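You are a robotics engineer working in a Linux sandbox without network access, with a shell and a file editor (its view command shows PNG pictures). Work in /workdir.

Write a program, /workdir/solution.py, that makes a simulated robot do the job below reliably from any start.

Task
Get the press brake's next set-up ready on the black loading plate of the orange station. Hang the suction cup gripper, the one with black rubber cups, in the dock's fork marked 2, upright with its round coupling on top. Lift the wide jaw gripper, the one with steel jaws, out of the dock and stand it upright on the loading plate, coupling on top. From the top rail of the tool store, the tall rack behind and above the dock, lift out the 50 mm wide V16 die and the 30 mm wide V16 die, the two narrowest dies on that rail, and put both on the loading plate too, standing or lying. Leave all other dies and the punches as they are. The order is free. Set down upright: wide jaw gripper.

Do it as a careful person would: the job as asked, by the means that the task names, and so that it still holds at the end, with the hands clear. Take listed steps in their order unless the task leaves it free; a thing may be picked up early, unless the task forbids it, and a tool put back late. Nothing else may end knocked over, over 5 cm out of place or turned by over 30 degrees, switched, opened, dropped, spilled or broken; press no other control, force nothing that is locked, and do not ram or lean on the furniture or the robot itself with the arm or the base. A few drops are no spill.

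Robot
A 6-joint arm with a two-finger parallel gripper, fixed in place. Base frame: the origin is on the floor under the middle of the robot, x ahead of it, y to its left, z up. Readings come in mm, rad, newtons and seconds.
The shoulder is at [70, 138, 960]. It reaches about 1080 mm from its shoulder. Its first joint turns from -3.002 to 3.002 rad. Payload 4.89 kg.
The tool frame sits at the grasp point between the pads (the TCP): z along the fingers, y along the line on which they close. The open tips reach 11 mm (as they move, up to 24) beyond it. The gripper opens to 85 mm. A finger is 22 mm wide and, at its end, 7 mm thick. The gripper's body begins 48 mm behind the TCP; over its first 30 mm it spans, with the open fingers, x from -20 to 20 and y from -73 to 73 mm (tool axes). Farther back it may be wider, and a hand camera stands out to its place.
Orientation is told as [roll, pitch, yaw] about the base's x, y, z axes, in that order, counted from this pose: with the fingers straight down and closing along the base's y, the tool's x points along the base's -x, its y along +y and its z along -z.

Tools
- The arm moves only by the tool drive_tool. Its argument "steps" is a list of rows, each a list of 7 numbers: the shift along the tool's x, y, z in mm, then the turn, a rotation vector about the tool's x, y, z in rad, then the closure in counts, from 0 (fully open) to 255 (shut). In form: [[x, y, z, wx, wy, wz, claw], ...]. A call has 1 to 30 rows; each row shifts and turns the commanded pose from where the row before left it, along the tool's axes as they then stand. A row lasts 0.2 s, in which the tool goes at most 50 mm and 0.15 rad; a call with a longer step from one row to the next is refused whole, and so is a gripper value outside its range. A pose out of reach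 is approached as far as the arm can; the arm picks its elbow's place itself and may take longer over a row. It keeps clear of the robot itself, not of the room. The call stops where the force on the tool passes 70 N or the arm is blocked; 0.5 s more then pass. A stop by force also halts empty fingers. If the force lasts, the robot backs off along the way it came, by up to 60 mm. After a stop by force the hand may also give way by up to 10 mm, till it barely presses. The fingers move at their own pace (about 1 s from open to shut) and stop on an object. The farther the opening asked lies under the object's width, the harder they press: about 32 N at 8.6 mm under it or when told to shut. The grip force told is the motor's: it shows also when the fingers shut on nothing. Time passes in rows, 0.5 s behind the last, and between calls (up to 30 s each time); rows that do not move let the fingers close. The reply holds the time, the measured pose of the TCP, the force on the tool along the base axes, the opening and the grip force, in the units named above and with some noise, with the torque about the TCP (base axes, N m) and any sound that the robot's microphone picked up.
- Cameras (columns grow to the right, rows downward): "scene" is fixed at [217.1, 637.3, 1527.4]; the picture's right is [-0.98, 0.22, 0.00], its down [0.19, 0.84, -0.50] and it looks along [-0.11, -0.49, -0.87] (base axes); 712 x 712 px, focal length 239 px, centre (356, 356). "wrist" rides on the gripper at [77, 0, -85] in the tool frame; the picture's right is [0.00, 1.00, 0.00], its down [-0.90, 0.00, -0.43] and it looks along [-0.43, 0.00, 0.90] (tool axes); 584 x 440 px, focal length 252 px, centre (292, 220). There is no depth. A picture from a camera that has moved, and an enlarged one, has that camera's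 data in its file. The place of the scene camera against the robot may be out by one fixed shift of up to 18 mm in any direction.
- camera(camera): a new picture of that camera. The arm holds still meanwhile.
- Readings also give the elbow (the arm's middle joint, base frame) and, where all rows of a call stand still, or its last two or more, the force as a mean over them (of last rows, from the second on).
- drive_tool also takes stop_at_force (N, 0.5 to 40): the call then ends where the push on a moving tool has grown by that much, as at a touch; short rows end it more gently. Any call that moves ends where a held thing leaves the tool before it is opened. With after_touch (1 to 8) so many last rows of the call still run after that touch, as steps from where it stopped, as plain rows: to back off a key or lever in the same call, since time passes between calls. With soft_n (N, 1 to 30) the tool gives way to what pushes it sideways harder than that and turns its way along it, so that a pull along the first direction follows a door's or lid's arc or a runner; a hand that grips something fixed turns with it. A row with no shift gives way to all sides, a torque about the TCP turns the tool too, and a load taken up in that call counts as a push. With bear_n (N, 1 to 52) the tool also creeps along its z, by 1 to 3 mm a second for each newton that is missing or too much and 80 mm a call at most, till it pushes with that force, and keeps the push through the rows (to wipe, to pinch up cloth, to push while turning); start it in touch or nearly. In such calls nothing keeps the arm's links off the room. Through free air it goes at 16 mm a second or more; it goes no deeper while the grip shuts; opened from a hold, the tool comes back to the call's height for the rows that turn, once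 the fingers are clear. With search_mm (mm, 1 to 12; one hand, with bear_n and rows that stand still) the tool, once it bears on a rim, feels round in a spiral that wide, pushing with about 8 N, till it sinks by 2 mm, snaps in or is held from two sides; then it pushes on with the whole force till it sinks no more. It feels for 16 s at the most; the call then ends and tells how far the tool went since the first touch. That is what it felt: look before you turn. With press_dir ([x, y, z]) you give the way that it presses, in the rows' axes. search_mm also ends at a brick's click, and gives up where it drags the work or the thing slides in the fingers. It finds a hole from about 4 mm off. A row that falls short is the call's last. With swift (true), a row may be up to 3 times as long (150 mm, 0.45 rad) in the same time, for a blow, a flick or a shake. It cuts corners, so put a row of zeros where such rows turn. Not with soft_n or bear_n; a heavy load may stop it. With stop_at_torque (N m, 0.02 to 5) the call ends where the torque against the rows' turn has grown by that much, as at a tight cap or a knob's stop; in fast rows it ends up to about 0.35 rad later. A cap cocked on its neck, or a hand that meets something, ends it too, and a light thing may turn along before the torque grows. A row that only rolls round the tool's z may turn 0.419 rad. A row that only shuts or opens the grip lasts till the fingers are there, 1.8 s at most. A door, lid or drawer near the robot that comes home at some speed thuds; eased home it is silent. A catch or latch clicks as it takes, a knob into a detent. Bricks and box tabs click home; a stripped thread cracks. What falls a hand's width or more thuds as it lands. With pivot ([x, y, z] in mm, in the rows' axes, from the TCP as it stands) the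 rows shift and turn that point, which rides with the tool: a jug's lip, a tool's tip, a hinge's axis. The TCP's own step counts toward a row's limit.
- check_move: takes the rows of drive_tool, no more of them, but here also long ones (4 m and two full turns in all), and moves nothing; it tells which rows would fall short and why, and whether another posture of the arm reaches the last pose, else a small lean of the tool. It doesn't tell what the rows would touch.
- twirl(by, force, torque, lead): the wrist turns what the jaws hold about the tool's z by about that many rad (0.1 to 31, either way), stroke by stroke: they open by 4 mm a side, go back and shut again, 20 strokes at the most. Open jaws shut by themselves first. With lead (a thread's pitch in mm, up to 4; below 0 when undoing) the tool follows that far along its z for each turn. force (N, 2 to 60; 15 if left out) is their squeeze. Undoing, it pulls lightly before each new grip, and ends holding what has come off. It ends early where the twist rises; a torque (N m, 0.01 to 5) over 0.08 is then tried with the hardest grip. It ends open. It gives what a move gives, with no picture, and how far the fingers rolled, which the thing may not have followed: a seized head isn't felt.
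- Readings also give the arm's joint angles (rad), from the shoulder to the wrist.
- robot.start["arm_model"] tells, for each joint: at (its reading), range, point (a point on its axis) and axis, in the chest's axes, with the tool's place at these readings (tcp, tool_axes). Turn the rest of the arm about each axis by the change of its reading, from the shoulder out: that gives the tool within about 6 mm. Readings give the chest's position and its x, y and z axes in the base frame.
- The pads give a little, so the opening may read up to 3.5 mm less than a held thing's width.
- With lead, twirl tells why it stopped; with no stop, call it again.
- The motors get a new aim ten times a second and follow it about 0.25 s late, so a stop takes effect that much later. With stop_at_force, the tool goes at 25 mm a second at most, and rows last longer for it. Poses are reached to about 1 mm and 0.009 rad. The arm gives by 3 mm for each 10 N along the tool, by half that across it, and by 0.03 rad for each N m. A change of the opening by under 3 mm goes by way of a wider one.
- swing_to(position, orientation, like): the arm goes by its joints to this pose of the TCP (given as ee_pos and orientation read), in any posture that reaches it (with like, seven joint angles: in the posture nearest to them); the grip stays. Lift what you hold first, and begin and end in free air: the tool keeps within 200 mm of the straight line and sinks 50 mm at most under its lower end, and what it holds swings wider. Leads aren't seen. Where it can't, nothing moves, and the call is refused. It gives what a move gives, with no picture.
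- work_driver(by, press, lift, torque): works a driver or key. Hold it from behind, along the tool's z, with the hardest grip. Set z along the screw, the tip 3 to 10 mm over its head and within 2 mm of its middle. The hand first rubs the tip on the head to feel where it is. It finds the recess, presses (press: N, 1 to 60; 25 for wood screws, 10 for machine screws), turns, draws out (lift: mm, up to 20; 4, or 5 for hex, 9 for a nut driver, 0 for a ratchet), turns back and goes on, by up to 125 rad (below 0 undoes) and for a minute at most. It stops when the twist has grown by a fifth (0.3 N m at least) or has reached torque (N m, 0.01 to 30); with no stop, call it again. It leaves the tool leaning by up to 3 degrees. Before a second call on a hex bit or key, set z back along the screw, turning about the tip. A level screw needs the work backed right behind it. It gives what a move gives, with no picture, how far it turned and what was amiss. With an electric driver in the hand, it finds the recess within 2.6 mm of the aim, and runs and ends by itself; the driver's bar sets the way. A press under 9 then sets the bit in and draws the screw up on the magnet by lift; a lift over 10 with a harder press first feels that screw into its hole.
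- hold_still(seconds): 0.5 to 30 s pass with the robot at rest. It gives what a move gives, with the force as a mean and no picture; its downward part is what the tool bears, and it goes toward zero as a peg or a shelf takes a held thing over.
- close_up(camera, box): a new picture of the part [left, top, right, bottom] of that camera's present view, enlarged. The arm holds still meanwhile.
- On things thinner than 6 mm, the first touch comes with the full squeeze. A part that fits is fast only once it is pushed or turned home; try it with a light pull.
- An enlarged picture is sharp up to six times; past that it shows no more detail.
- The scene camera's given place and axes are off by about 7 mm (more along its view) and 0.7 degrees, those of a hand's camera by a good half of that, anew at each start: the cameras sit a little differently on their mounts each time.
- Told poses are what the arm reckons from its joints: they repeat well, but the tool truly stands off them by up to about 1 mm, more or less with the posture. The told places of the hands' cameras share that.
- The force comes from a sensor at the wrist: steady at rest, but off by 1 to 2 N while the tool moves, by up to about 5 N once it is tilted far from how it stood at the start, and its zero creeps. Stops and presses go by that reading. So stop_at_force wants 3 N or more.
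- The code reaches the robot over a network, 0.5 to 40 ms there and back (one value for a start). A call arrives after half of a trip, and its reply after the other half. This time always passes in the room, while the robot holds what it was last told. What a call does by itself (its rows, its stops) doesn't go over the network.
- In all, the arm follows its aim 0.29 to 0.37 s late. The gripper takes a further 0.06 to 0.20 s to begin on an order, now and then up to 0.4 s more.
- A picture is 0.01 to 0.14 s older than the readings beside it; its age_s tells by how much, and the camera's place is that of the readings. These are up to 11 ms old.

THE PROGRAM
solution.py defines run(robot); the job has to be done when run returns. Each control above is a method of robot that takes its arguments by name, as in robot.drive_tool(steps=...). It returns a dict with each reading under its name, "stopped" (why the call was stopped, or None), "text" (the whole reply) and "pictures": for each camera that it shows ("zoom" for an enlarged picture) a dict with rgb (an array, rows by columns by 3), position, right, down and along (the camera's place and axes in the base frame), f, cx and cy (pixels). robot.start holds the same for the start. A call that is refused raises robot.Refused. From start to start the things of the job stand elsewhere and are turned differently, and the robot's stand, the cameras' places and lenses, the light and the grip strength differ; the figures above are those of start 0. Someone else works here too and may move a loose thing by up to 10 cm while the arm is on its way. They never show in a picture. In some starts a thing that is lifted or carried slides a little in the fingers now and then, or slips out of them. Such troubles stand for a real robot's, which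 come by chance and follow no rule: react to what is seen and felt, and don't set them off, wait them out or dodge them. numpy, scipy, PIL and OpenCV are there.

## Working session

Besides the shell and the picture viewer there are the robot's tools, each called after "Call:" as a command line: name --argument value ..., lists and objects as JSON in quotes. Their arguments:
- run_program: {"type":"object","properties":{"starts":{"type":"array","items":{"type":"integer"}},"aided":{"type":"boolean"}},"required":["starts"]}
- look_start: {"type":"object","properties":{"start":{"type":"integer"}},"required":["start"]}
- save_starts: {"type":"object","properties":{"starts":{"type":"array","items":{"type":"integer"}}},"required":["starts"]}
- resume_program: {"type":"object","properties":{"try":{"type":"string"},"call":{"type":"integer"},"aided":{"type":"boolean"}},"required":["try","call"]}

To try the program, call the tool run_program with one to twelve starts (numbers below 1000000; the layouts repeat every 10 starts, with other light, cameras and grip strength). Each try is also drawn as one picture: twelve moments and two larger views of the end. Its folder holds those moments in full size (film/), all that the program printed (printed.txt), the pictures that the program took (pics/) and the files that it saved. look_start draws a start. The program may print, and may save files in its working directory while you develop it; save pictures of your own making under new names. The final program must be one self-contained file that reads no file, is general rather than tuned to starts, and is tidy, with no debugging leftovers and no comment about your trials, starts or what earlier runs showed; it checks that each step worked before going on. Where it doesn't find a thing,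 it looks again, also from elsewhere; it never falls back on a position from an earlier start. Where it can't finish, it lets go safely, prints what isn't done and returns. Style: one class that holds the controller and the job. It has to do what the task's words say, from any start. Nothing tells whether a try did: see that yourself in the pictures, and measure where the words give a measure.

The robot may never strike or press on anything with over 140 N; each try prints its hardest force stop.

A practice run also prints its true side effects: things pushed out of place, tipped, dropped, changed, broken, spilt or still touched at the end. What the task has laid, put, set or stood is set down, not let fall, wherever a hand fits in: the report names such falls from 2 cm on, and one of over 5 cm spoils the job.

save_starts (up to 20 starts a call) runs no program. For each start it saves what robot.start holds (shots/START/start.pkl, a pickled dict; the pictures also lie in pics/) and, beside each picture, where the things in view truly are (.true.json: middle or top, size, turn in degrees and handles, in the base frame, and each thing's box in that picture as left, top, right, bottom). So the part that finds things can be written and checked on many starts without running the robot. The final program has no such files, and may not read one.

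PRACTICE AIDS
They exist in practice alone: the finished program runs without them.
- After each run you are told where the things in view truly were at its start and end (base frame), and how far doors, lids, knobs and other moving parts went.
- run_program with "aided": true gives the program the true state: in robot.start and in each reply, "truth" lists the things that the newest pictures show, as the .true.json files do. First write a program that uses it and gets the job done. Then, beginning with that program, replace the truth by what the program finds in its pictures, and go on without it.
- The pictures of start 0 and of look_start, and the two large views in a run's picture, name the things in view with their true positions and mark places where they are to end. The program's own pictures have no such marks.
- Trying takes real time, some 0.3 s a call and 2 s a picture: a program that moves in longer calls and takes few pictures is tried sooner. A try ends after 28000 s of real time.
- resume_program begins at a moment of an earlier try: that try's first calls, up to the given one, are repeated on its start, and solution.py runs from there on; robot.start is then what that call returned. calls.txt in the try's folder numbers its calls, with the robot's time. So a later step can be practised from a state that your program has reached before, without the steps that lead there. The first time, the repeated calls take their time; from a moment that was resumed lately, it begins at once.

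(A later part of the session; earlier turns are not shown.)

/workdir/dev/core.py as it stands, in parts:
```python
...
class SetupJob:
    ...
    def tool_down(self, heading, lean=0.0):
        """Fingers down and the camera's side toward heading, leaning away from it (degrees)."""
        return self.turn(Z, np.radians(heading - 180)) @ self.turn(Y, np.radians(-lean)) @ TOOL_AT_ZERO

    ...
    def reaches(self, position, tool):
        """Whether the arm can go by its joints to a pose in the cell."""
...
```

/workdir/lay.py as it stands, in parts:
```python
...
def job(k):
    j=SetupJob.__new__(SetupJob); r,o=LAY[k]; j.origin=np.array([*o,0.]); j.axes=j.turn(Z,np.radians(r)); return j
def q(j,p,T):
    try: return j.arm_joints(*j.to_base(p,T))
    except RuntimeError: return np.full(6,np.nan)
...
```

```bash
cd /workdir; sed -n 290,625p dev/core.py
```

```text
        """The picture as it lies on a plane of the cell, and each of its pixels' place there."""
        across, down = (np.arange(-int(h / pitch), int(h / pitch) + 1) * pitch for h in np.broadcast_to(half, 2))
        places = middle + across[None, :, None] * axes[0] + down[:, None, None] * axes[1]
        pixels = np.clip(self.project(view, places) - 0.5, -1e4, 1e4).astype(np.float32)
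        image = cv2.remap(view["rgb"], pixels[..., 0], pixels[..., 1], cv2.INTER_LINEAR, borderMode=cv2.BORDER_REPLICATE)
        return image.astype(np.float32), places

    @staticmethod
    def polar(radius, pitch):
        """Distance and bearing of the cells of a square filter."""
        reach = int(radius / pitch) + 2
        y, x = np.mgrid[-reach:reach + 1, -reach:reach + 1] * pitch
        return np.hypot(x, y).astype(np.float32), np.arctan2(y, x).astype(np.float32)

    # ---------------------------------------------------------------- finding things

    def find_screws(self, view, middle, half, pitch, contrast):
        """The places of white rings on a dark ground at the plate's level."""
        image, places = self.flatten(view, np.array([*middle[:2], SCREWS[0, 2]]), half, pitch)
        white, bright = image.min(2), image.max(2)
        radius, bearing = self.polar(10.5, pitch)
        ring, ground = [], []
        for angle in np.arange(6) * np.pi / 3:
            sector = np.cos(bearing - angle) > 0.86
            for results, source, inner, outer in ((ring, white, 3.2, 6.2), (ground, bright, 8.3, 10.5)):
                weights = (sector & (radius >= inner) & (radius <= outer)).astype(np.float32)
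                results.append(cv2.filter2D(source, -1, weights / weights.sum()))
        light, dark = np.min(ring, 0), np.max(ground, 0)
        score = (light - dark) / (np.mean(ring, 0) + 20)
        found = []
        for row, column in np.argwhere((score > contrast) & (score == ndimage.maximum_filter(score, int(10 / pitch)))):
            spot = np.array([column, row], float)
            for _ in range(3):
                patch = cv2.getRectSubPix(white, radius.shape, tuple(spot))
                cover = np.clip(2 * (patch - dark[row, column]) / (light - dark)[row, column] - 0.5, 0, 1)
                cover = np.where(radius < 4.5, 1, cover) * (radius < 9)
                spot += np.array(ndimage.center_of_mass(cover))[::-1] - radius.shape[0] // 2
            found.append(places[0, 0] + pitch * np.array([*spot, 0]))
        return np.reshape(found, (-1, 3))

    def match_screws(self, found):
        """Lay the plate's screw pattern over the places found: its turn, its shift and the matched pairs, or None."""
        if len(found) < 11:
            return None
        best = (0, None, None)
        for angle in np.radians(np.arange(0, 360, 1.5)):
            shifts = (found[:, None] - SCREWS @ self.turn(Z, angle).T).reshape(-1, 3)
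            votes = cKDTree(shifts).query_ball_point(shifts, 6.0, return_length=True)
            if votes.max() > best[0]:
                best = (votes.max(), angle, shifts[votes.argmax()])
        _, angle, shift = best
        for _ in range(3):
            distance, screws = cKDTree(SCREWS @ self.turn(Z, angle).T + shift).query(found)
            near = distance < 7
            seen, known = found[near], SCREWS[screws[near]]
            spread = (known - known.mean(0)).T @ (seen - seen.mean(0))
            angle = np.arctan2(spread[0, 1] - spread[1, 0], spread[0, 0] + spread[1, 1])
            shift = seen.mean(0) - self.turn(Z, angle) @ known.mean(0)
        return (angle, shift, seen, known) if len(seen) >= 11 else None

    def adopt_plate(self, view, middle, half):
        """Search a picture for the plate and, if it is there, move the cell's frame onto it."""
        match = self.match_screws(self.find_screws(view, middle, half, 1.0, 0.15))
        if match:
            self.origin = self.origin + self.axes @ match[1]
            self.axes = self.axes @ self.turn(Z, match[0])
        return match is not None

    def search_station(self, view):
        """Enlarge the orange parts of a picture that lie within reach, till one shows the plate."""
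        red, green, blue = cv2.blur(view["rgb"], (3, 3)).astype(float).transpose(2, 0, 1)
        pixels = np.argwhere((red > 60) & (red > 1.4 * green) & (red > 1.8 * blue))[::3, ::-1] + 0.5
        places = self.on_level(view, pixels, PLATE_Z)
        places = places[np.linalg.norm(self.origin + places @ self.axes.T - SHOULDER, axis=1) < 1150]
        for _ in range(3):
            if len(places) < 20:
                break
            crowds = cKDTree(places).query_ball_point(places[::len(places) // 200 + 1], 170)
            middle = places[max(crowds, key=len)].mean(0)
            rim = middle + 400 * np.array([self.turn(Z, angle) @ X for angle in np.arange(12) * np.pi / 6])
            if self.adopt_plate(view, middle, 450) or self.adopt_plate(self.close_up(view, self.project(view, rim)), middle, 450):
                return True
            places = places[np.linalg.norm(places - middle, axis=1) > 200]
        return False

    def find_label(self, view):
        """Where the picture shows the digit 2 on the dock, or None."""
        pitch = 0.25
        image, places = self.flatten(view, LABEL, 50, pitch)
        digit = np.zeros((177, 145), np.uint8)
        strokes = np.round(DIGIT_TWO / pitch + [72, 88]).astype(np.int32)
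        cv2.polylines(digit, [strokes], False, 255, int(5.6 / pitch), cv2.LINE_AA)
        _, score, _, corner = cv2.minMaxLoc(cv2.matchTemplate(image.min(2), digit.astype(np.float32), cv2.TM_CCOEFF_NORMED))
        return places[corner[1] + 88, corner[0] + 72] if score > 0.75 else None

    def circle_score(self, view, middle, half, radius, pitch):
        """For each place on a level plane: how much of a circle round it runs along edges."""
        margin = int(radius / pitch) + 3
        image, places = self.flatten(view, middle, np.asarray(half) + (margin + 1e-6) * pitch, pitch)
        smooth = cv2.GaussianBlur(np.log(image.mean(2) + 12), (0, 0), 1.0)
        gx, gy = cv2.Sobel(smooth, -1, 1, 0) / 8, cv2.Sobel(smooth, -1, 0, 1) / 8
        slope = np.hypot(gx, gy) + 1e-6
        weight = np.minimum(slope / 0.03, 1) / slope ** 2
        distance, bearing = self.polar(radius, pitch)
        ring = np.exp(-((distance - radius) / pitch) ** 2 / 2)
        ring /= ring.sum()
        score = (cv2.filter2D((gx * gx - gy * gy) * weight, -1, ring * np.cos(2 * bearing))
                 + cv2.filter2D(2 * gx * gy * weight, -1, ring * np.sin(2 * bearing)))
        return score[margin:-margin, margin:-margin], places[margin:-margin, margin:-margin]

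    def find_coupling(self, views, middle, half, rises=(0.0,), pitch=0.5):
        """The place of an upright gripper's coupling near middle, at one of these rises above it, or None."""
        best, place = 0.0, None
        for rise in rises:
            total = 0
            for view in views:
                boss, _ = self.circle_score(view, middle + (rise + BOSS_HEIGHT) * Z, half, BOSS_RADIUS, pitch)
                flange, places = self.circle_score(view, middle + rise * Z, half, FLANGE_RADIUS, pitch)
                total = total + (flange + boss) / (2 * len(views))
            if total.max() > best:
                best, place = total.max(), places[np.unravel_index(total.argmax(), total.shape)]
        self.note("coupling", best, place)
        return place if best > 0.4 else None

    def find_dies(self, view):
        """The left and right x of each die on the top rail, by its bright face."""
        middle = np.array([np.mean(DIE_SECTION), DIE_FACE_Y, DIE_TOP_Z])
        bands = []
        for drop in (22, 90):
            image, places = self.flatten(view, middle - drop * Z, (np.ptp(DIE_SECTION) / 2, 8), 0.25, (X, Z))
            profile = np.median(image.mean(2), axis=0)
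            lit = profile > np.maximum(0.5 * ndimage.maximum_filter1d(profile, 41), 0.25 * profile.max())
            spans = [places[0, run[0], 0] for run in ndimage.find_objects(ndimage.label(lit)[0])]
            bands.append(np.array([(span[0], span[-1]) for span in spans if len(span) > 30]).reshape(-1, 2))
        dies = [(upper + lower) / 2 + [-DIE_BEVEL, DIE_BEVEL] for upper in bands[0] for lower in bands[1] if np.abs(upper - lower).max() < 2.5]
        self.note("dies", np.round(dies, 1).tolist())
        return dies

    def find_lying_die(self, view, width):
        """The middle and the heading (degrees) of a die that lies on the plate as a bright bar, or None."""
        pitch = 1.5
        image, places = self.flatten(view, PLATE_MIDDLE + DIE_THICKNESS * Z, PLATE_HALF - 3, pitch)
        tone = (46 * np.log(image.min(2) + 1)).astype(np.uint8)
        bright = cv2.threshold(tone, 0, 1, cv2.THRESH_OTSU)[1].astype(np.float32)
        distance, bearing = self.polar(DIE_LENGTH / 2 + 12, pitch)
        best, found = 0.0, None
        for heading in range(0, 180, 2):
            beyond = np.maximum(np.abs(distance * np.cos(bearing - np.radians(heading))) - DIE_LENGTH / 2,
                                np.abs(distance * np.sin(bearing - np.radians(heading))) - width / 2)
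            bar, rim = beyond < -1, (beyond > 1) & (beyond < 8)
            score = cv2.filter2D(bright, -1, bar / bar.sum() - rim / rim.sum(), borderType=cv2.BORDER_CONSTANT)
            if score.max() > best:
                best, found = score.max(), (places[np.unravel_index(score.argmax(), score.shape)], heading)
        self.note("lying", width, best, found)
        return found if best > 0.7 else None

    def search(self, target, half, sides, find):
        """Look down at a place from one side after the other. Returns what find makes of a picture, or None."""
        self.rise(CLEAR_Z)
        for heading, lean in sides:
            if self.view_from(target, 300, self.tool_down(heading, lean)):
                found = find(self.look_at(target, half))
                if found is not None:
                    return found
        return None

    def note(self, *what):
        pass

    # ---------------------------------------------------------------- surveying the cell

    def locate_station(self):
        """Find the plate roughly: in the scene picture, else by looking round with the wrist camera."""
        if self.search_station(self.make_view(self.robot.start["pictures"]["scene"], "scene")):
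            return
        self.rise(1230)
        joints = self.arm_joints(*self.aim)
        for roll in (0.0, 1.3, 2.6, -1.3, -2.6):
            self.move(*self.arm_pose(np.append(joints[:5], roll)), sweep=True)
            if self.search_station(self.look()):
                return
        if not self.search_station(self.look("scene")):
            raise RuntimeError("the loading plate was not found")

    def calibrate(self):
        """Fit the cell's pose and the wrist camera's mount to all landmarks seen so far."""
        origin, axes = self.origin, self.axes

        def misfit(guess):
            self.mount, self.origin, self.axes = guess[:6], origin + guess[6:9], axes @ self.turn(Z, guess[9])
            parts = [guess[:3] / 0.007, guess[3:6] / 4, self.origin[2:]]
            for view, pixels, points, tolerance in self.sightings:
                scale = np.linalg.norm(points - self.camera_pose(view)[0], axis=1, keepdims=True) / view["f"]
                parts.append(((self.project(view, points) - pixels) * scale / tolerance).ravel())
            return np.concatenate(parts)

        fit = least_squares(misfit, np.append(self.mount, np.zeros(4)), loss="soft_l1", x_scale="jac")
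        typical = np.median(np.abs(misfit(fit.x)))
        self.note("calibrated", typical, self.mount * [1e3, 1e3, 1e3, 1, 1, 1], self.origin, np.degrees(np.arctan2(self.axes[1, 0], self.axes[0, 0])))
        if typical > 3:
            raise RuntimeError("the pictures of the cell do not agree")

    def survey_plate(self):
        """Measure the plate and the wrist camera's mount from several sides."""
        self.rise(1150)
        for heading in (200, 270, 130):
            if (self.view_from(PLATE_MIDDLE, 480, self.tool_down(heading))
                    and self.adopt_plate(self.look_at(PLATE_MIDDLE, (230, 230, 0)), PLATE_MIDDLE, 280)):
                break
        else:
            raise RuntimeError("the loading plate was not found from above")
        for heading, lean in ((120, -12), (180, 0), (280, 20), (240, -25), (320, 0), (90, 10), (200, -20)):
            if not self.view_from(PLATE_MIDDLE, 370, self.tool_down(heading, lean)):
                continue
            view = self.look_at(PLATE_MIDDLE, (135, 135, 0))
            match = self.match_screws(self.find_screws(view, PLATE_MIDDLE, 165, 0.5, 0.4))
            if match and abs(match[0]) < 0.1:
                self.sightings.append((view, self.project(view, match[2]), match[3], 0.3))
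            if len(self.sightings) == 4:
                break
        if len(self.sightings) < 3:
            raise RuntimeError("too few of the plate's screws were seen")
        self.calibrate()

    def survey_dock(self):
        """Find the fork marked 2 and check that it is free."""
        self.rise(CLEAR_Z)
        labels = []
        for heading, lean in ((90, 0), (180, -22), (135, -10), (45, 0)):
            if not self.view_from(LABEL + 45 * Y, 290, self.tool_down(heading, lean)):
                continue
            view = self.look_at(LABEL + 45 * Y, (55, 95, 10))
            place = self.find_label(view)
            if place is not None:
                labels.append((view, self.project(view, [place]), LABEL[None], 0.4))
            if len(labels) == 2:
                break
        else:
            raise RuntimeError("the fork marked 2 was not found")
        self.sightings += labels
        self.calibrate()
        view, pixels = labels[-1][:2]
        self.seat = self.on_level(view, pixels, LABEL[2])[0] + LABEL_TO_SEAT
        self.note("seat", self.seat, [self.on_level(v, p, LABEL[2])[0] for v, p, _, _ in labels])
        if self.find_coupling([view], self.seat, 20) is not None:
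            raise RuntimeError("the fork marked 2 is taken")
        for self.dock_lean in (0.0, -6.0, 6.0, -12.0, 12.0):
            if self.reaches(self.seat - 10 * Y, self.tool_down(180, self.dock_lean)):
                return
        raise RuntimeError("the fork marked 2 is out of reach")

    # ---------------------------------------------------------------- the grippers

    def search_standing(self):
        """The coupling of a gripper that stands on the plate, or None."""
        level = PLATE_MIDDLE + FLANGE_HEIGHT * Z
        return self.search(level, (160, 160, 0), ((240, -10), (300, -10), (200, -5)),
                           lambda view: self.find_coupling([view], level, 140, pitch=0.8))

    def search_hanging(self, middle, half):
        """The coupling of a gripper that hangs in the dock near middle, or None."""
        return self.search(middle, (half + 45, 75, 0), ((160, -10), (110, -5), (180, -22)),
                           lambda view: self.find_coupling([view], middle, (half, 35)))

    def over_coupling(self, place, depth):
        """The TCP's position at which the shut fingertips are this deep under a flange's upper face."""
        return place + (self.tip_reach(FLANGE_WIDTH) + abs(self.tool[2, 0]) * FINGER_WIDTH / 2 - depth) * Z

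    def grip_coupling(self, place, depth, opening):
        """Look at a coupling from just above it, and grip its flange. Returns its place, or None."""
        self.set_opening(opening)
        for _ in range(3):
            self.move(place + 60 * Z)
            seen = self.find_coupling([self.look_at(place, (50, 50, 0))], place, 15)
            if seen is None:
                return None
            place, moved = seen, np.linalg.norm(seen - place)
            if moved < 6:
                break
        self.move(place + 35 * Z)
        goal = self.over_coupling(place, depth)
        self.feel(goal, 6)
        if self.position[2] < goal[2] + 3 and self.grip(FLANGE_WIDTH):
            return place
        self.set_opening(opening)
        self.rise(place[2] + 60)
        return None

    def held_coupling(self):
        """The held flange's offset from the TCP, as the wrist camera shows it."""
        for _ in range(2):
            view = self.look_at(self.position - 4 * Z, (45, 45, 12))
            place = self.find_coupling([view], self.position, 12, np.arange(-16.0, 14.0))
            if place is not None:
                self.note("held offset", place - self.position)
                return place - self.position
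            self.move(self.position + 30 * Z)
        raise RuntimeError("the gripper in the hand was not seen")

    def set_down(self, position):
        """Lower the held gripper till it rests, which is expected with the TCP at this position."""
        if not (self.feel(position + 4 * Z, 5) or self.feel(position - 8 * Z, 5, step=1.0)):
            raise RuntimeError("the held gripper found no support")
        self.note("set down", self.position - position)
        if self.position[2] > position[2] + 18:
            raise RuntimeError("the held gripper met something on its way down")

    def lift_from_plate(self, heading, lean, height):
        """Grip the gripper that stands on the plate and lift it by this height."""
        for _ in range(3):
            place = self.search_standing()
            if place is None:
                raise RuntimeError("no gripper was found standing on the plate")
            self.move(place + 100 * Z, self.tool_down(heading, lean), sweep=True)
            if self.grip_coupling(place, DEEP_GRIP, 85) is not None:
                beside_feeler = place[0] > 60 and place[1] > -20
                self.feel(self.position + max(height, 60 * beside_feeler) * Z, 35)
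                return
        raise RuntimeError("the gripper on the plate could not be gripped")

    def shift_in_fork(self, place, goal):
        """Move a hanging gripper along its fork, holding the flange by its rim above the prongs."""
        self.move(place + 100 * Z, self.tool_down(180, self.dock_lean), sweep=True)
        place = self.grip_coupling(place, RIM_GRIP, 77)
        if place is None:
            raise RuntimeError("the hanging gripper could not be gripped")
        self.feel(self.over_coupling(place, RIM_GRIP) + 5 * Z, 35, step=2)
        self.feel(self.over_coupling(goal, RIM_GRIP) + 5 * Z, 10, step=2)
        self.set_down(self.over_coupling(goal, RIM_GRIP))
        self.set_opening(77)
        self.rise(goal[2] + 60)

    def put_in_fork(self):
        """Bring the held gripper low over the plate to fork 2, and hang it as far in as the fingers allow."""
        front, parked = self.seat + 95 * Y, self.seat + FINGER_ROOM * Y
        height = self.position[2]
```

```bash
cd /workdir; sed -i 's/return found if best > 0.7 else None/return found if best > 0.79 else None/' dev/core.py; cat dev/core.py dev/tail.py > solution.py; python3 -c "import ast;ast.parse(open('solution.py').read())"
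```

```text
(no output)
```

Call:
run_program --starts '[50,51,55]'

```text
start 50: the program ran to its end; ended at 449 s after 238 calls; force stops 0; side effects: none; picture: runs/036_start50/film.png
truly, at the start (base frame, mm): suction cup gripper middle [244.0, 607.0, 867.0], turned -162.0 degrees; second gripper fork top [443.0, -98.0, 668.0], turned -135.0 degrees; wide jaw gripper middle [549.0, 9.0, 735.0], turned -135.0 degrees; black loading plate top [170.0, 608.0, 800.0], turned -135.0 degrees; vee-sixteen die middle [654.0, -379.0, 1415.0], turned -135.0 degrees; vee-sixteen die middle [611.0, -421.0, 1415.0], turned -135.0 degrees
truly, at the end (base frame, mm): suction cup gripper middle [443.0, -97.0, 735.0], turned 138.0 degrees; second gripper fork top [443.0, -98.0, 668.0], turned -135.0 degrees; wide jaw gripper middle [118.0, 668.0, 867.0], turned -46.0 degrees; black loading plate top [170.0, 608.0, 800.0], turned -135.0 degrees; vee-sixteen die middle [156.0, 556.0, 814.0], turned -135.0 degrees; vee-sixteen die middle [217.0, 637.0, 814.0], turned -135.0 degrees; thickness feeler arm middle [160.0, 748.0, 808.0], turned to -0.0 degrees (shut 0.0, open 40.0)
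truly, parts that move: thickness feeler arm turns from 0 (shut) to 40 (open) degrees: -0 at the start, -0 to -0 on the way, -0 at the end
The set-up is ready.

start 51: the program ran to its end; ended at 419 s after 219 calls; force stops 0; side effects: none; picture: runs/036_start51/film.png
truly, at the start (base frame, mm): suction cup gripper middle [621.0, 264.0, 867.0], turned 177.0 degrees; second gripper fork top [244.0, -382.0, 668.0], turned 180.0 degrees; wide jaw gripper middle [395.0, -382.0, 735.0], turned -180.0 degrees; black loading plate top [550.0, 310.0, 800.0], turned 180.0 degrees
truly, at the end (base frame, mm): suction cup gripper middle [245.0, -383.0, 735.0], turned 118.0 degrees; second gripper fork top [244.0, -382.0, 668.0], turned 180.0 degrees; wide jaw gripper middle [557.0, 390.0, 867.0], turned -90.0 degrees; black loading plate top [550.0, 310.0, 800.0], turned 180.0 degrees; vee-sixteen die middle [503.0, 284.0, 814.0], turned -180.0 degrees; vee-sixteen die middle [602.0, 285.0, 814.0], turned -180.0 degrees; thickness feeler arm middle [642.0, 416.0, 808.0], turned to -0.0 degrees (shut 0.0, open 40.0)
truly, parts that move: thickness feeler arm turns from 0 (shut) to 40 (open) degrees: -0 at the start, -0 to -0 on the way, -0 at the end; tool lift slides from 0 (shut) to 420 (open) mm: -0 at the start, -0 to -0 on the way, -0 at the end
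The set-up is ready.

start 55: the program ran to its end; ended at 102 s after 67 calls; force stops 0; side effects: none; picture: runs/036_start55/film.png
truly, at the start (base frame, mm): suction cup gripper middle [766.0, -258.0, 867.0], turned 123.0 degrees; second gripper fork top [8.0, -549.0, 668.0], turned 135.0 degrees; wide jaw gripper middle [115.0, -655.0, 735.0], turned 135.0 degrees; black loading plate top [714.0, -276.0, 800.0], turned 135.0 degrees
truly, at the end (base frame, mm): suction cup gripper middle [18.0, -539.0, 735.0], turned 67.0 degrees; second gripper fork top [8.0, -549.0, 668.0], turned 135.0 degrees; wide jaw gripper middle [115.0, -655.0, 735.0], turned 135.0 degrees; black loading plate top [714.0, -276.0, 800.0], turned 135.0 degrees
truly, parts that move: thickness feeler arm turns from 0 (shut) to 40 (open) degrees: -0 at the start, -0 to -0 on the way, -0 at the end; tool lift slides from 0 (shut) to 420 (open) mm: -0 at the start, -0 to -0 on the way, -0 at the end
Trouble: a move was stopped (out of reach).
Stopped: a move was stopped (out of reach).
Not done: the suction cup gripper in fork 2; the 30 mm and 50 mm dies on the plate; the wide jaw gripper upright on the plate.
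```

```bash
cd /workdir; tail -40 runs/036_start55/log.txt; tail -12 runs/036_start55/calls.txt | cut -c1-400
```

```text
  pic 10 wrist 1085
    coupling 0.18 [-315.67 -713.66  790.  ]
  46.0 move/rise                                  [-285.4 -691.9 1050. ] e [-0.2  0.1  0. ] F [ 0.2 -0.1 -0.4] T [ 0.01  0.01 -0.01] w 85.1 0.1  
  51.5 move/view_from                             [  15.1  -17.  1116.2] e [ 0.1 -0.7  1.3] F [-0.5 -0.5 -0.4] T [ 0.08 -0.1   0.  ] w 85.1 0.1  
  pic 11 wrist 302
    coupling 0.86 [ 25.   47.2 922. ]
  53.7 move/lift_from_plate                       [  25.2   46.6 1023.4] e [ 0.2 -0.6  1.4] F [ 0.3 -0.   0.5] T [-0.01  0.01  0.01] w 85.1 0.0  
  55.0 rest/set_opening/grip_coupling             [  25.3   46.5 1023.4] e [ 0.3 -0.7  1.4] F [ 0.1 -0.2  0. ] T [0.02 0.01 0.01] w 85.1 0.0  
  56.7 move/grip_coupling                         [ 25.4  46.5 983. ] e [ 0.4 -0.7  1. ] F [0.2 0.1 0.6] T [-0.03  0.01 -0.02] w 85.1 0.1  
  pic 12 wrist 574
    coupling 0.17 [ 11.   35.2 922. ]
  58.7 move/rise                                  [  25.7   45.9 1050.9] e [ 0.4 -0.6  0.9] F [ 0.1 -0.2  0.1] T [ 0.02  0.01 -0.01] w 85.1 0.2  
  60.8 move/view_from                             [  14.9  -16.9 1115.8] e [-0.1 -0.6  0.9] F [ 0.2 -0.1 -0.1] T [ 0.04  0.01 -0.01] w 85.1 0.0  
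  pic 13 wrist 302
    coupling 0.59 [ -9.4 -12.  922. ]
  63.0 move/lift_from_plate                       [  -9.   -12.6 1023.3] e [ 0.4 -0.6  1.3] F [0.3 0.3 0.4] T [-0.06  0.04  0.  ] w 85.1 0.2  
  64.3 rest/set_opening/grip_coupling             [  -9.   -12.6 1023.2] e [ 0.4 -0.6  1.2] F [ 0.6 -0.4  0.3] T [0.05 0.08 0.01] w 85.1 0.1  
  66.1 move/grip_coupling                         [ -8.7 -12.7 982.8] e [ 0.7 -0.7  0.8] F [-0.5 -0.4  0.1] T [ 0.04 -0.08  0.02] w 85.1 0.0  
  pic 14 wrist 574
    coupling 0.88 [ -9.4 -12.5 922. ]
  67.8 move/grip_coupling                         [ -8.5 -12.5 957.9] e [ 0.9 -0.   0.9] F [-0.6 -0.4  0.2] T [ 0.06 -0.08 -0.01] w 85.1 0.0  
  70.3 feel/grip_coupling/lift_from_plate         [ -8.4 -12.7 916.8] e [ 1.  -0.2  0.5] F [-0.1 -0.4  0.7] T [ 0.04 -0.    0.01] w 85.1 0.1  
  72.2 rest/set_opening/grip                      [ -9.4 -12.  917.8] e [-0.   0.5  1.5] F [-2.4  0.4  0.8] T [0.04 0.02 0.  ] w 67.3 39.9  
  74.1 feel/lift_from_plate/hang_suction_gripper  [ -8.2 -12.5 943.8] e [ 1.2 -0.5  1. ] F [ 0.1 -0.5 -8.4] T [0.05 0.01 0.  ] w 67.3 40.0  
  76.7 move/put_in_fork                           [   7.7 -130.4  944.3] e [ 0.7 -0.4  0.5] F [-0.4  0.1 -7.9] T [-0.03 -0.04  0.  ] w 67.3 40.4  
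  84.5 move/put_in_fork                           [-306.3 -597.4  944. ] e [-0.2  0.3  0.2] F [-0.5 -0.6 -8.8] T [ 0.08 -0.05  0.01] w 67.3 40.0  
  87.2 move/put_in_fork                           [-305.6 -597.7  810.4] e [ 0.5 -0.   0.4] F [-0.4 -0.1 -8. ] T [-0.01 -0.05  0.01] w 67.3 39.8  
  pic 15 wrist 525
    coupling 0.72 [-304.14 -598.19  814.42]
    held offset [ 1.5 -0.5  4. ]
  89.2 move/put_in_fork                           [-307.4 -611.5  792.2] e [0.2 0.7 0.2] F [-0.6  0.1 -8.1] T [-0.04 -0.06  0.01] w 67.3 40.4  
  92.8 feel/put_in_fork/hang_suction_gripper      [-307.  -677.4  792.5] e [0.7 0.8 0.5] F [-0.4  0.1 -8.4] T [-0.04 -0.04  0.  ] w 67.3 39.8  
  93.7 feel/set_down/put_in_fork                  [-307.  -677.4  790.5] e [0.7 0.8 0.5] F [-0.3  0.1 -8.5] T [-0.04 -0.01  0.  ] w 67.3 40.1  
  96.0 feel/set_down/put_in_fork                  [-307.3 -677.4  786. ] e [0. 0. 0.] F [ 0.1 -0.4 -8.2] T [0.01 0.01 0.  ] w 67.3 40.0 stopped in row 9: the force on the tool changed by as much as was asked; the commanded pose now lies on the ro 
    set down [0.33 0.71 0.02]
  97.5 rest/set_opening/put_in_fork               [-307.3 -677.5  786. ] e [ 0.1 -0.1  0. ] F [-0.  -0.4  0.3] T [ 0.06 -0.01 -0.01] w 76.4 0.0  
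  98.7 move/rise                                  [-307.1 -677.5  796.1] e [0. 0. 0.] F [-0.1 -0.7  0.1] T [ 0.11 -0.04 -0.01] w 76.4 0.0  
 100.0 rest/recover/complete                      [-307.1 -677.6  796.1] e [ 0.1 -0.1  0. ] F [-0.4 -0.3 -0.1] T [ 0.06 -0.06 -0.02] w 76.4 0.1  
 100.9 feel/recover/complete                      [-307.1 -677.6  796.1] e [0. 0. 0.] F [-0.2 -0.2 -0.1] T [ 0.05 -0.04 -0.03] w 76.4 0.1  
 101.8 move/rise                                  [-307.1 -677.6  796.1] e [0. 0. 0.] F [-0.  -0.1 -0.3] T [ 0.04 -0.01 -0.02] w 76.4 0.0  
56 84.5 s drive_tool
57 87.2 s drive_tool
58 87.2 s close_up
59 89.2 s drive_tool
60 92.8 s drive_tool
61 93.7 s drive_tool
62 96.0 s drive_tool
63 97.5 s drive_tool
64 98.7 s drive_tool
65 100.0 s drive_tool
66 100.9 s drive_tool
67 101.8 s drive_tool
```

View /workdir/runs/036_start55/film.png

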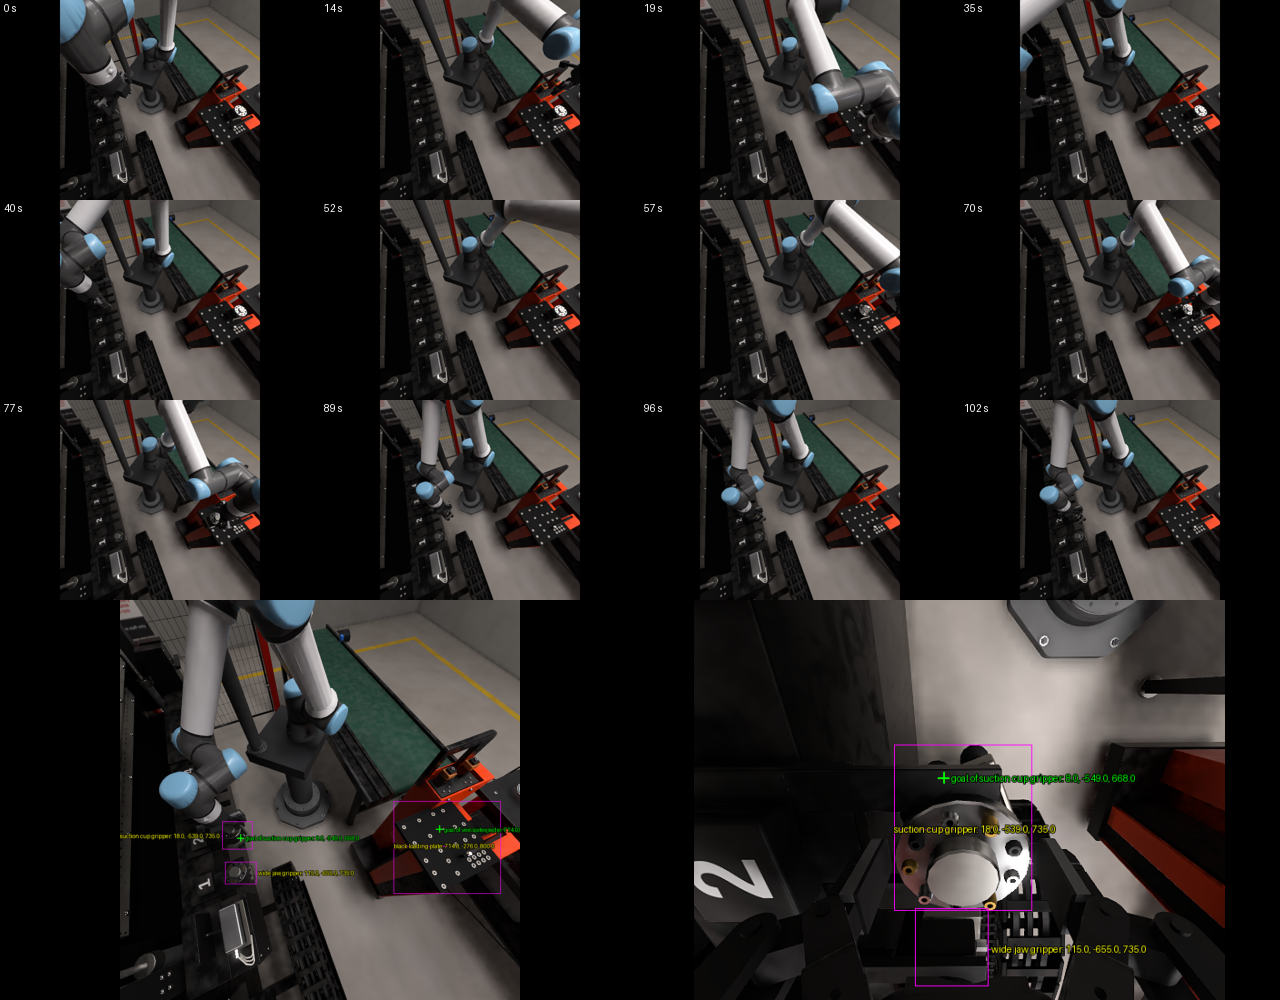

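```bash
cd /workdir; cat lay.py; cat mast.py; sed -n 1,40p runs/036_start55/log.txt | cut -c1-150
```

```text
import numpy as np,sys,importlib
sys.path.insert(0,'dev')
import core; from core import *
np.set_printoptions(precision=2,suppress=True,linewidth=200)
LAY={0:(45,(170,608)),1:(0,(550,310)),2:(0,(700,260)),3:(45,(99,538)),4:(45,(276,715)),5:(-45,(714,-276)),6:(45,(311,679)),7:(45,(240,608))}
def job(k):
    j=SetupJob.__new__(SetupJob); r,o=LAY[k]; j.origin=np.array([*o,0.]); j.axes=j.turn(Z,np.radians(r)); return j
def q(j,p,T):
    try: return j.arm_joints(*j.to_base(p,T))
    except RuntimeError: return np.full(6,np.nan)
if __name__=='__main__':
  for k in LAY:
    j=job(k); print('layout',k)
    T=j.tool_level(36); c=T@[0,37.8,14]
    P={'look':([-390,-900,1460],j.tool_level()),'grip30':([-416,-1031,1419],j.tool_level()),'roll30':([-450,-1031,1455],j.turn(Y,-.5)@j.tool_level()),'out30':([-450,-900,1455],j.turn(Y,-.5)@j.tool_level()),
       'hook pre':(np.array([-325.5,-956,1383])-c,T),'hook':(np.array([-325.5,-1026,1383])-c,T),'hook end':(np.array([-356,-1035,1383])-c,T),'retreat':(np.array([-368,-1010,1383])-c,T),'retreat2':(np.array([-368,-960,1383])-c,T),
       'p80':([-380,-850,1430],j.turn(Y,-1.4)@j.tool_level()),'hub':([-330,-700,1300],j.turn(X,np.radians(45))@j.turn(Y,-np.radians(90))@j.tool_level()),'over':([-48,-60,1100],j.turn(Y,-np.radians(45))@j.tool_down(90)),'down':([-48,-24,820],j.tool_down(90)),'down30':([53,-24,820],j.tool_down(90))}
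    for n,(p,T) in P.items(): print('  %-9s'%n,q(j,p,T))
import numpy as np,sys
sys.path.insert(0,'dev')
from lib import B,Rz,Ry,Rx,R0,Rot
def caps(q):
    A=Rz(q[0]); S=np.array([60,0,960.]); ph=q[1]+q[2]-q[3]
    u=np.array([np.sin(q[1]),0,np.cos(q[1])]); f=np.array([np.sin(q[1]+q[2]),0,np.cos(q[1]+q[2])]); Y=np.array([0,1,0.])
    E=425*u; W1=E+392*f; l=np.array([np.cos(ph),0,-np.sin(ph)]); W2=W1+134*Y; W=W2+100*l
    t=(Ry(ph)@Rx(np.pi/2-q[4])@R0)[:,2]
    C={'upper':(138*Y,138*Y+400*u,50),'elbow':(E+27*Y,E+147*Y,55),'fore':(E+7*Y+10*f,E+7*Y+390*f,38),'w1a':(W1-33*Y,W1+107*Y,38),'w2':(W2-10*l,W2+110*l,40),'hand':(W-20*t,W+190*t,45)}
    return {k:(S+A@a,S+A@b,r) for k,(a,b,r) in C.items()}
def clear(q,m,top=1500,R=27):
    best=(1e9,None)
    for k,(a,b,r) in caps(q).items():
        P=a+np.linspace(0,1,40)[:,None]*(b-a)
        d=np.sqrt(((P[:,:2]-m)**2).sum(1)+np.maximum(P[:,2]-top,0)**2).min()-r-R
        if d<best[0]: best=(d,k)
    return best
if __name__=='__main__':
    from geo import *
    for s,pt in ((5,(172,308)),(15,(194,348))):
        c=Cam(pickle.load(open(f'shots/{s}/start.pkl','rb'))['pictures']['scene'],np.zeros(3),np.eye(3)); print(c.hit(*pt,2,805).round())
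    T={-0.6:[-1.75,-2.05],-0.3:[-1.39,-1.87,-1.93],-0.1:[-1.51,-2.05,-1.93],0.1:[-1.69,-2.05,-2.05,-1.93],0.3:[-1.81,-1.93,-1.93,-1.99],0.5:[-1.99]*4,0.7:[None,-2.05,-2.05,-2.05]}
    for m in ([-100,-200],[-80,-200],[-100,-170]):
        print(m)
        for q2,L in T.items():
            o=[]
            for q23,q1 in zip((0.9,1.5,2.0,2.5),L):
                if q1 is None: continue
                pitch=0 if q23>1.8 else -np.pi/2
                d,k=clear([q1+.03,q2,q23-q2,q23-pitch,np.pi/2,0],np.array(m)); o.append('%5.0f %-6s'%(d,k))
            print(q2,*o)
   2.3 move/rise                                  [-206.1 -527.4 1149.8] e [-0.   0.  -0.2] F [ 0.1 -0.1 -0.3] T [ 0.01  0.01 -0.02] w 85.1 0.0  
   6.5 move/view_from                             [ -96.9  -43.9 1149.3] e [ 0.3 -0.1  0.2] F [ 0.6 -0.3 -0.3] T [ 0.03  0.06 -0.01] w 85.1 0.1  
  pic 1 wrist 369
  10.5 move/view_from                             [  11.6   24.9 1062.2] e [ 0.5 -0.2  0.7] F [-0.  -0.1  0. ] T [ 0.    0.03 -0.01] w 85.1 0.1  
  pic 2 wrist 450
  13.9 move/view_from                             [ -56.9    1.1 1050.4] e [0.6 0.5 0.6] F [ 0.1 -0.3 -0.1] T [ 0.05  0.04 -0.01] w 85.1 0.1  
  pic 3 wrist 651
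  18.6 move/view_from                             [  52.9 -160.8 1006.8] e [ 0.2 -0.2  0.3] F [ 0.1 -0.6  0.1] T [0.02 0.06 0.  ] w 85.1 0.1  
  pic 4 wrist 607
  22.3 move/view_from                             [  40.2   27.3 1062.4] e [0.3 0.4 1.1] F [ 0.6 -0.1 -0.3] T [ 0.06  0.03 -0.04] w 85.1 0.0  
  pic 5 wrist 443
    calibrated 0.29 [-1.5   1.94 -1.07 -3.2  -0.29  1.42] [ 714.21 -275.23    0.36] -44.62
  28.8 move/view_from                             [-306.6 -690.   977.4] e [-1.2  0.5 -0.2] F [ 0.1 -0.4  0.2] T [0.05 0.02 0.  ] w 85.1 0.1  
  pic 6 wrist 696
  33.0 move/view_from                             [-284.6 -737.5  982.1] e [-0.6  0.4 -0.5] F [-0.4 -0.4  0.5] T [ 0.08 -0.1  -0.02] w 85.1 0.1  
  pic 7 wrist 844
    calibrated 0.35 [-1.91 -0.37  3.34 -2.34 -0.48  1.51] [ 714.28 -275.13    0.28] -44.9
    seat [-306.17 -692.66  790.  ] [array([-306.21, -783.81,  800.  ]), array([-306.17, -784.16,  800.  ])]
    coupling 0.18 [-316.67 -702.16  790.  ]
  35.1 move/rise                                  [-281.6 -738.4 1049.3] e [-0.6  0.6 -0.7] F [-0.  -0.4 -0.4] T [ 0.09  0.01 -0.03] w 85.1 0.1  
  37.4 move/view_from                             [-324.5 -685.3  983.3] e [-0.6  0.3  0.4] F [ 0.4 -0.7  0.2] T [ 0.13  0.06 -0.01] w 85.1 0.1  
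  pic 8 wrist 826
    coupling 0.29 [-318.17 -696.16  790.  ]
  40.4 move/view_from                             [-318.2 -658.3  980.7] e [-0.3  0.4  0.2] F [-0.4 -0.4 -0.1] T [ 0.03 -0.06 -0.02] w 85.1 0.1  
  pic 9 wrist 763
    coupling 0.19 [-316.67 -706.66  790.  ]
  44.0 move/view_from                             [-285.2 -692.   982.6] e [-0.5  0.1 -0. ] F [-0.  -0.3 -0.5] T [ 0.06  0.01 -0.03] w 85.1 0.0  
  pic 10 wrist 1085
    coupling 0.18 [-315.67 -713.66  790.  ]
  46.0 move/rise                                  [-285.4 -691.9 1050. ] e [-0.2  0.1  0. ] F [ 0.2 -0.1 -0.4] T [ 0.01  0.01 -0.01] w 85.1 0.1  
  51.5 move/view_from                             [  15.1  -17.  1116.2] e [ 0.1 -0.7  1.3] F [-0.5 -0.5 -0.4] T [ 0.08 -0.1   0.  ] w 85.1 0.1  
  pic 11 wrist 302
    coupling 0.86 [ 25.   47.2 922. ]
  53.7 move/lift_from_plate                       [  25.2   46.6 1023.4] e [ 0.2 -0.6  1.4] F [ 0.3 -0.   0.5] T [-0.01  0.01  0.01] w 85.1 0.0  
  55.0 rest/set_opening/grip_coupling             [  25.3   46.5 1023.4] e [ 0.3 -0.7  1.4] F [ 0.1 -0.2  0. ] T [0.02 0.01 0.01] w 85.1 0.0  
  56.7 move/grip_coupling                         [ 25.4  46.5 983. ] e [ 0.4 -0.7  1. ] F [0.2 0.1 0.6] T [-0.03  0.01 -0.02] w 85.1 0.1  
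  pic 12 wrist 574
    coupling 0.17 [ 11.   35.2 922. ]
  58.7 move/rise                                  [  25.7   45.9 1050.9] e [ 0.4 -0.6  0.9] F [ 0.1 -0.2  0.1] T [ 0.02  0.01 -0.01] w 85.1 0.2  
  60.8 move/view_from                             [  14.9  -16.9 1115.8] e [-0.1 -0.6  0.9] F [ 0.2 -0.1 -0.1] T [ 0.04  0.01 -0.01] w 85.1 0.0  
```

```bash
cd /workdir; cat > t.py <<'E'
from lay import *
j=job(5)
for lean in (0,-4,-6,-8,-12):
    print(lean)
    for y in (-678,-693):
        print('  ',y,[q(j,[-306,y,z],j.tool_down(180,lean))[:2].round(3).tolist() for z in (786,800,850,900,1050)])
E
python3 t.py; grep -n "out of reach" -r runs/036_start55/*.txt | head
```

```text
0
   -678 [[-1.899, 0.458], [-1.899, 0.429], [-1.899, 0.334], [-1.899, 0.252], [-1.899, 0.1]]
   -693 [[-1.911, 0.477], [-1.911, 0.449], [-1.911, 0.356], [-1.911, 0.276], [-1.911, 0.127]]
-4
   -678 [[-1.87, 0.471], [-1.87, 0.443], [-1.87, 0.351], [-1.87, 0.272], [-1.87, 0.125]]
   -693 [[-1.883, 0.49], [-1.883, 0.463], [-1.883, 0.372], [-1.883, 0.296], [-1.883, 0.152]]
-6
   -678 [[-1.856, 0.478], [-1.856, 0.451], [-1.856, 0.36], [-1.856, 0.282], [-1.856, 0.138]]
   -693 [[-1.869, 0.497], [-1.869, 0.47], [-1.869, 0.382], [-1.869, 0.306], [-1.869, 0.165]]
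-8
   -678 [[-1.843, 0.486], [-1.843, 0.459], [-1.843, 0.37], [-1.843, 0.294], [-1.843, 0.152]]
   -693 [[-1.856, 0.505], [-1.856, 0.479], [-1.856, 0.391], [-1.856, 0.317], [-1.856, 0.178]]
-12
   -678 [[-1.817, 0.504], [-1.817, 0.478], [-1.817, 0.391], [-1.817, 0.317], [-1.817, 0.179]]
   -693 [[-1.83, 0.523], [-1.83, 0.497], [-1.83, 0.412], [-1.83, 0.34], [-1.83, 0.205]]
runs/036_start55/printed.txt:1:Trouble: a move was stopped (out of reach).
runs/036_start55/printed.txt:2:Stopped: a move was stopped (out of reach).
```

```bash
cd /workdir; python3 - <<'E'
s=open('dev/core.py').read()
s=s.replace("""            if self.reaches(self.seat - 10 * Y, self.tool_down(180, self.dock_lean)):
""","""            if all(self.reaches(self.seat - 10 * Y + rise * Z, self.tool_down(180, self.dock_lean)) for rise in (0, 100, 260)):
""")
open('dev/core.py','w').write(s)
E
cat dev/core.py dev/tail.py > solution.py
```

```text
(no output)
```

Call:
run_program --starts '[55]'

```text
start 55: the program ran to its end; ended at 452 s after 290 calls; force stops 0; side effects: none; picture: runs/037_start55/film.png
truly, at the start (base frame, mm): suction cup gripper middle [766.0, -258.0, 867.0], turned 123.0 degrees; second gripper fork top [8.0, -549.0, 668.0], turned 135.0 degrees; wide jaw gripper middle [115.0, -655.0, 735.0], turned 135.0 degrees; black loading plate top [714.0, -276.0, 800.0], turned 135.0 degrees
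truly, at the end (base frame, mm): suction cup gripper middle [8.0, -550.0, 735.0], turned 63.0 degrees; wide jaw gripper middle [777.0, -223.0, 867.0], turned -135.0 degrees; black loading plate top [714.0, -276.0, 800.0], turned 135.0 degrees; thickness feeler arm middle [854.0, -266.0, 808.0], turned to -0.0 degrees (shut 0.0, open 40.0)
truly, parts that move: thickness feeler arm turns from 0 (shut) to 40 (open) degrees: -0 at the start, -0 to -0 on the way, -0 at the end; tool lift slides from 0 (shut) to 420 (open) mm: -0 at the start, -0 to -0 on the way, -0 at the end
Trouble: there is no way to get at the dies.
Trouble: there is no way to get at the dies.
Trouble: the dies were not found on the top rail.
Trouble: the dies were not found on the top rail.
Not done: the 30 mm and 50 mm dies on the plate.
```

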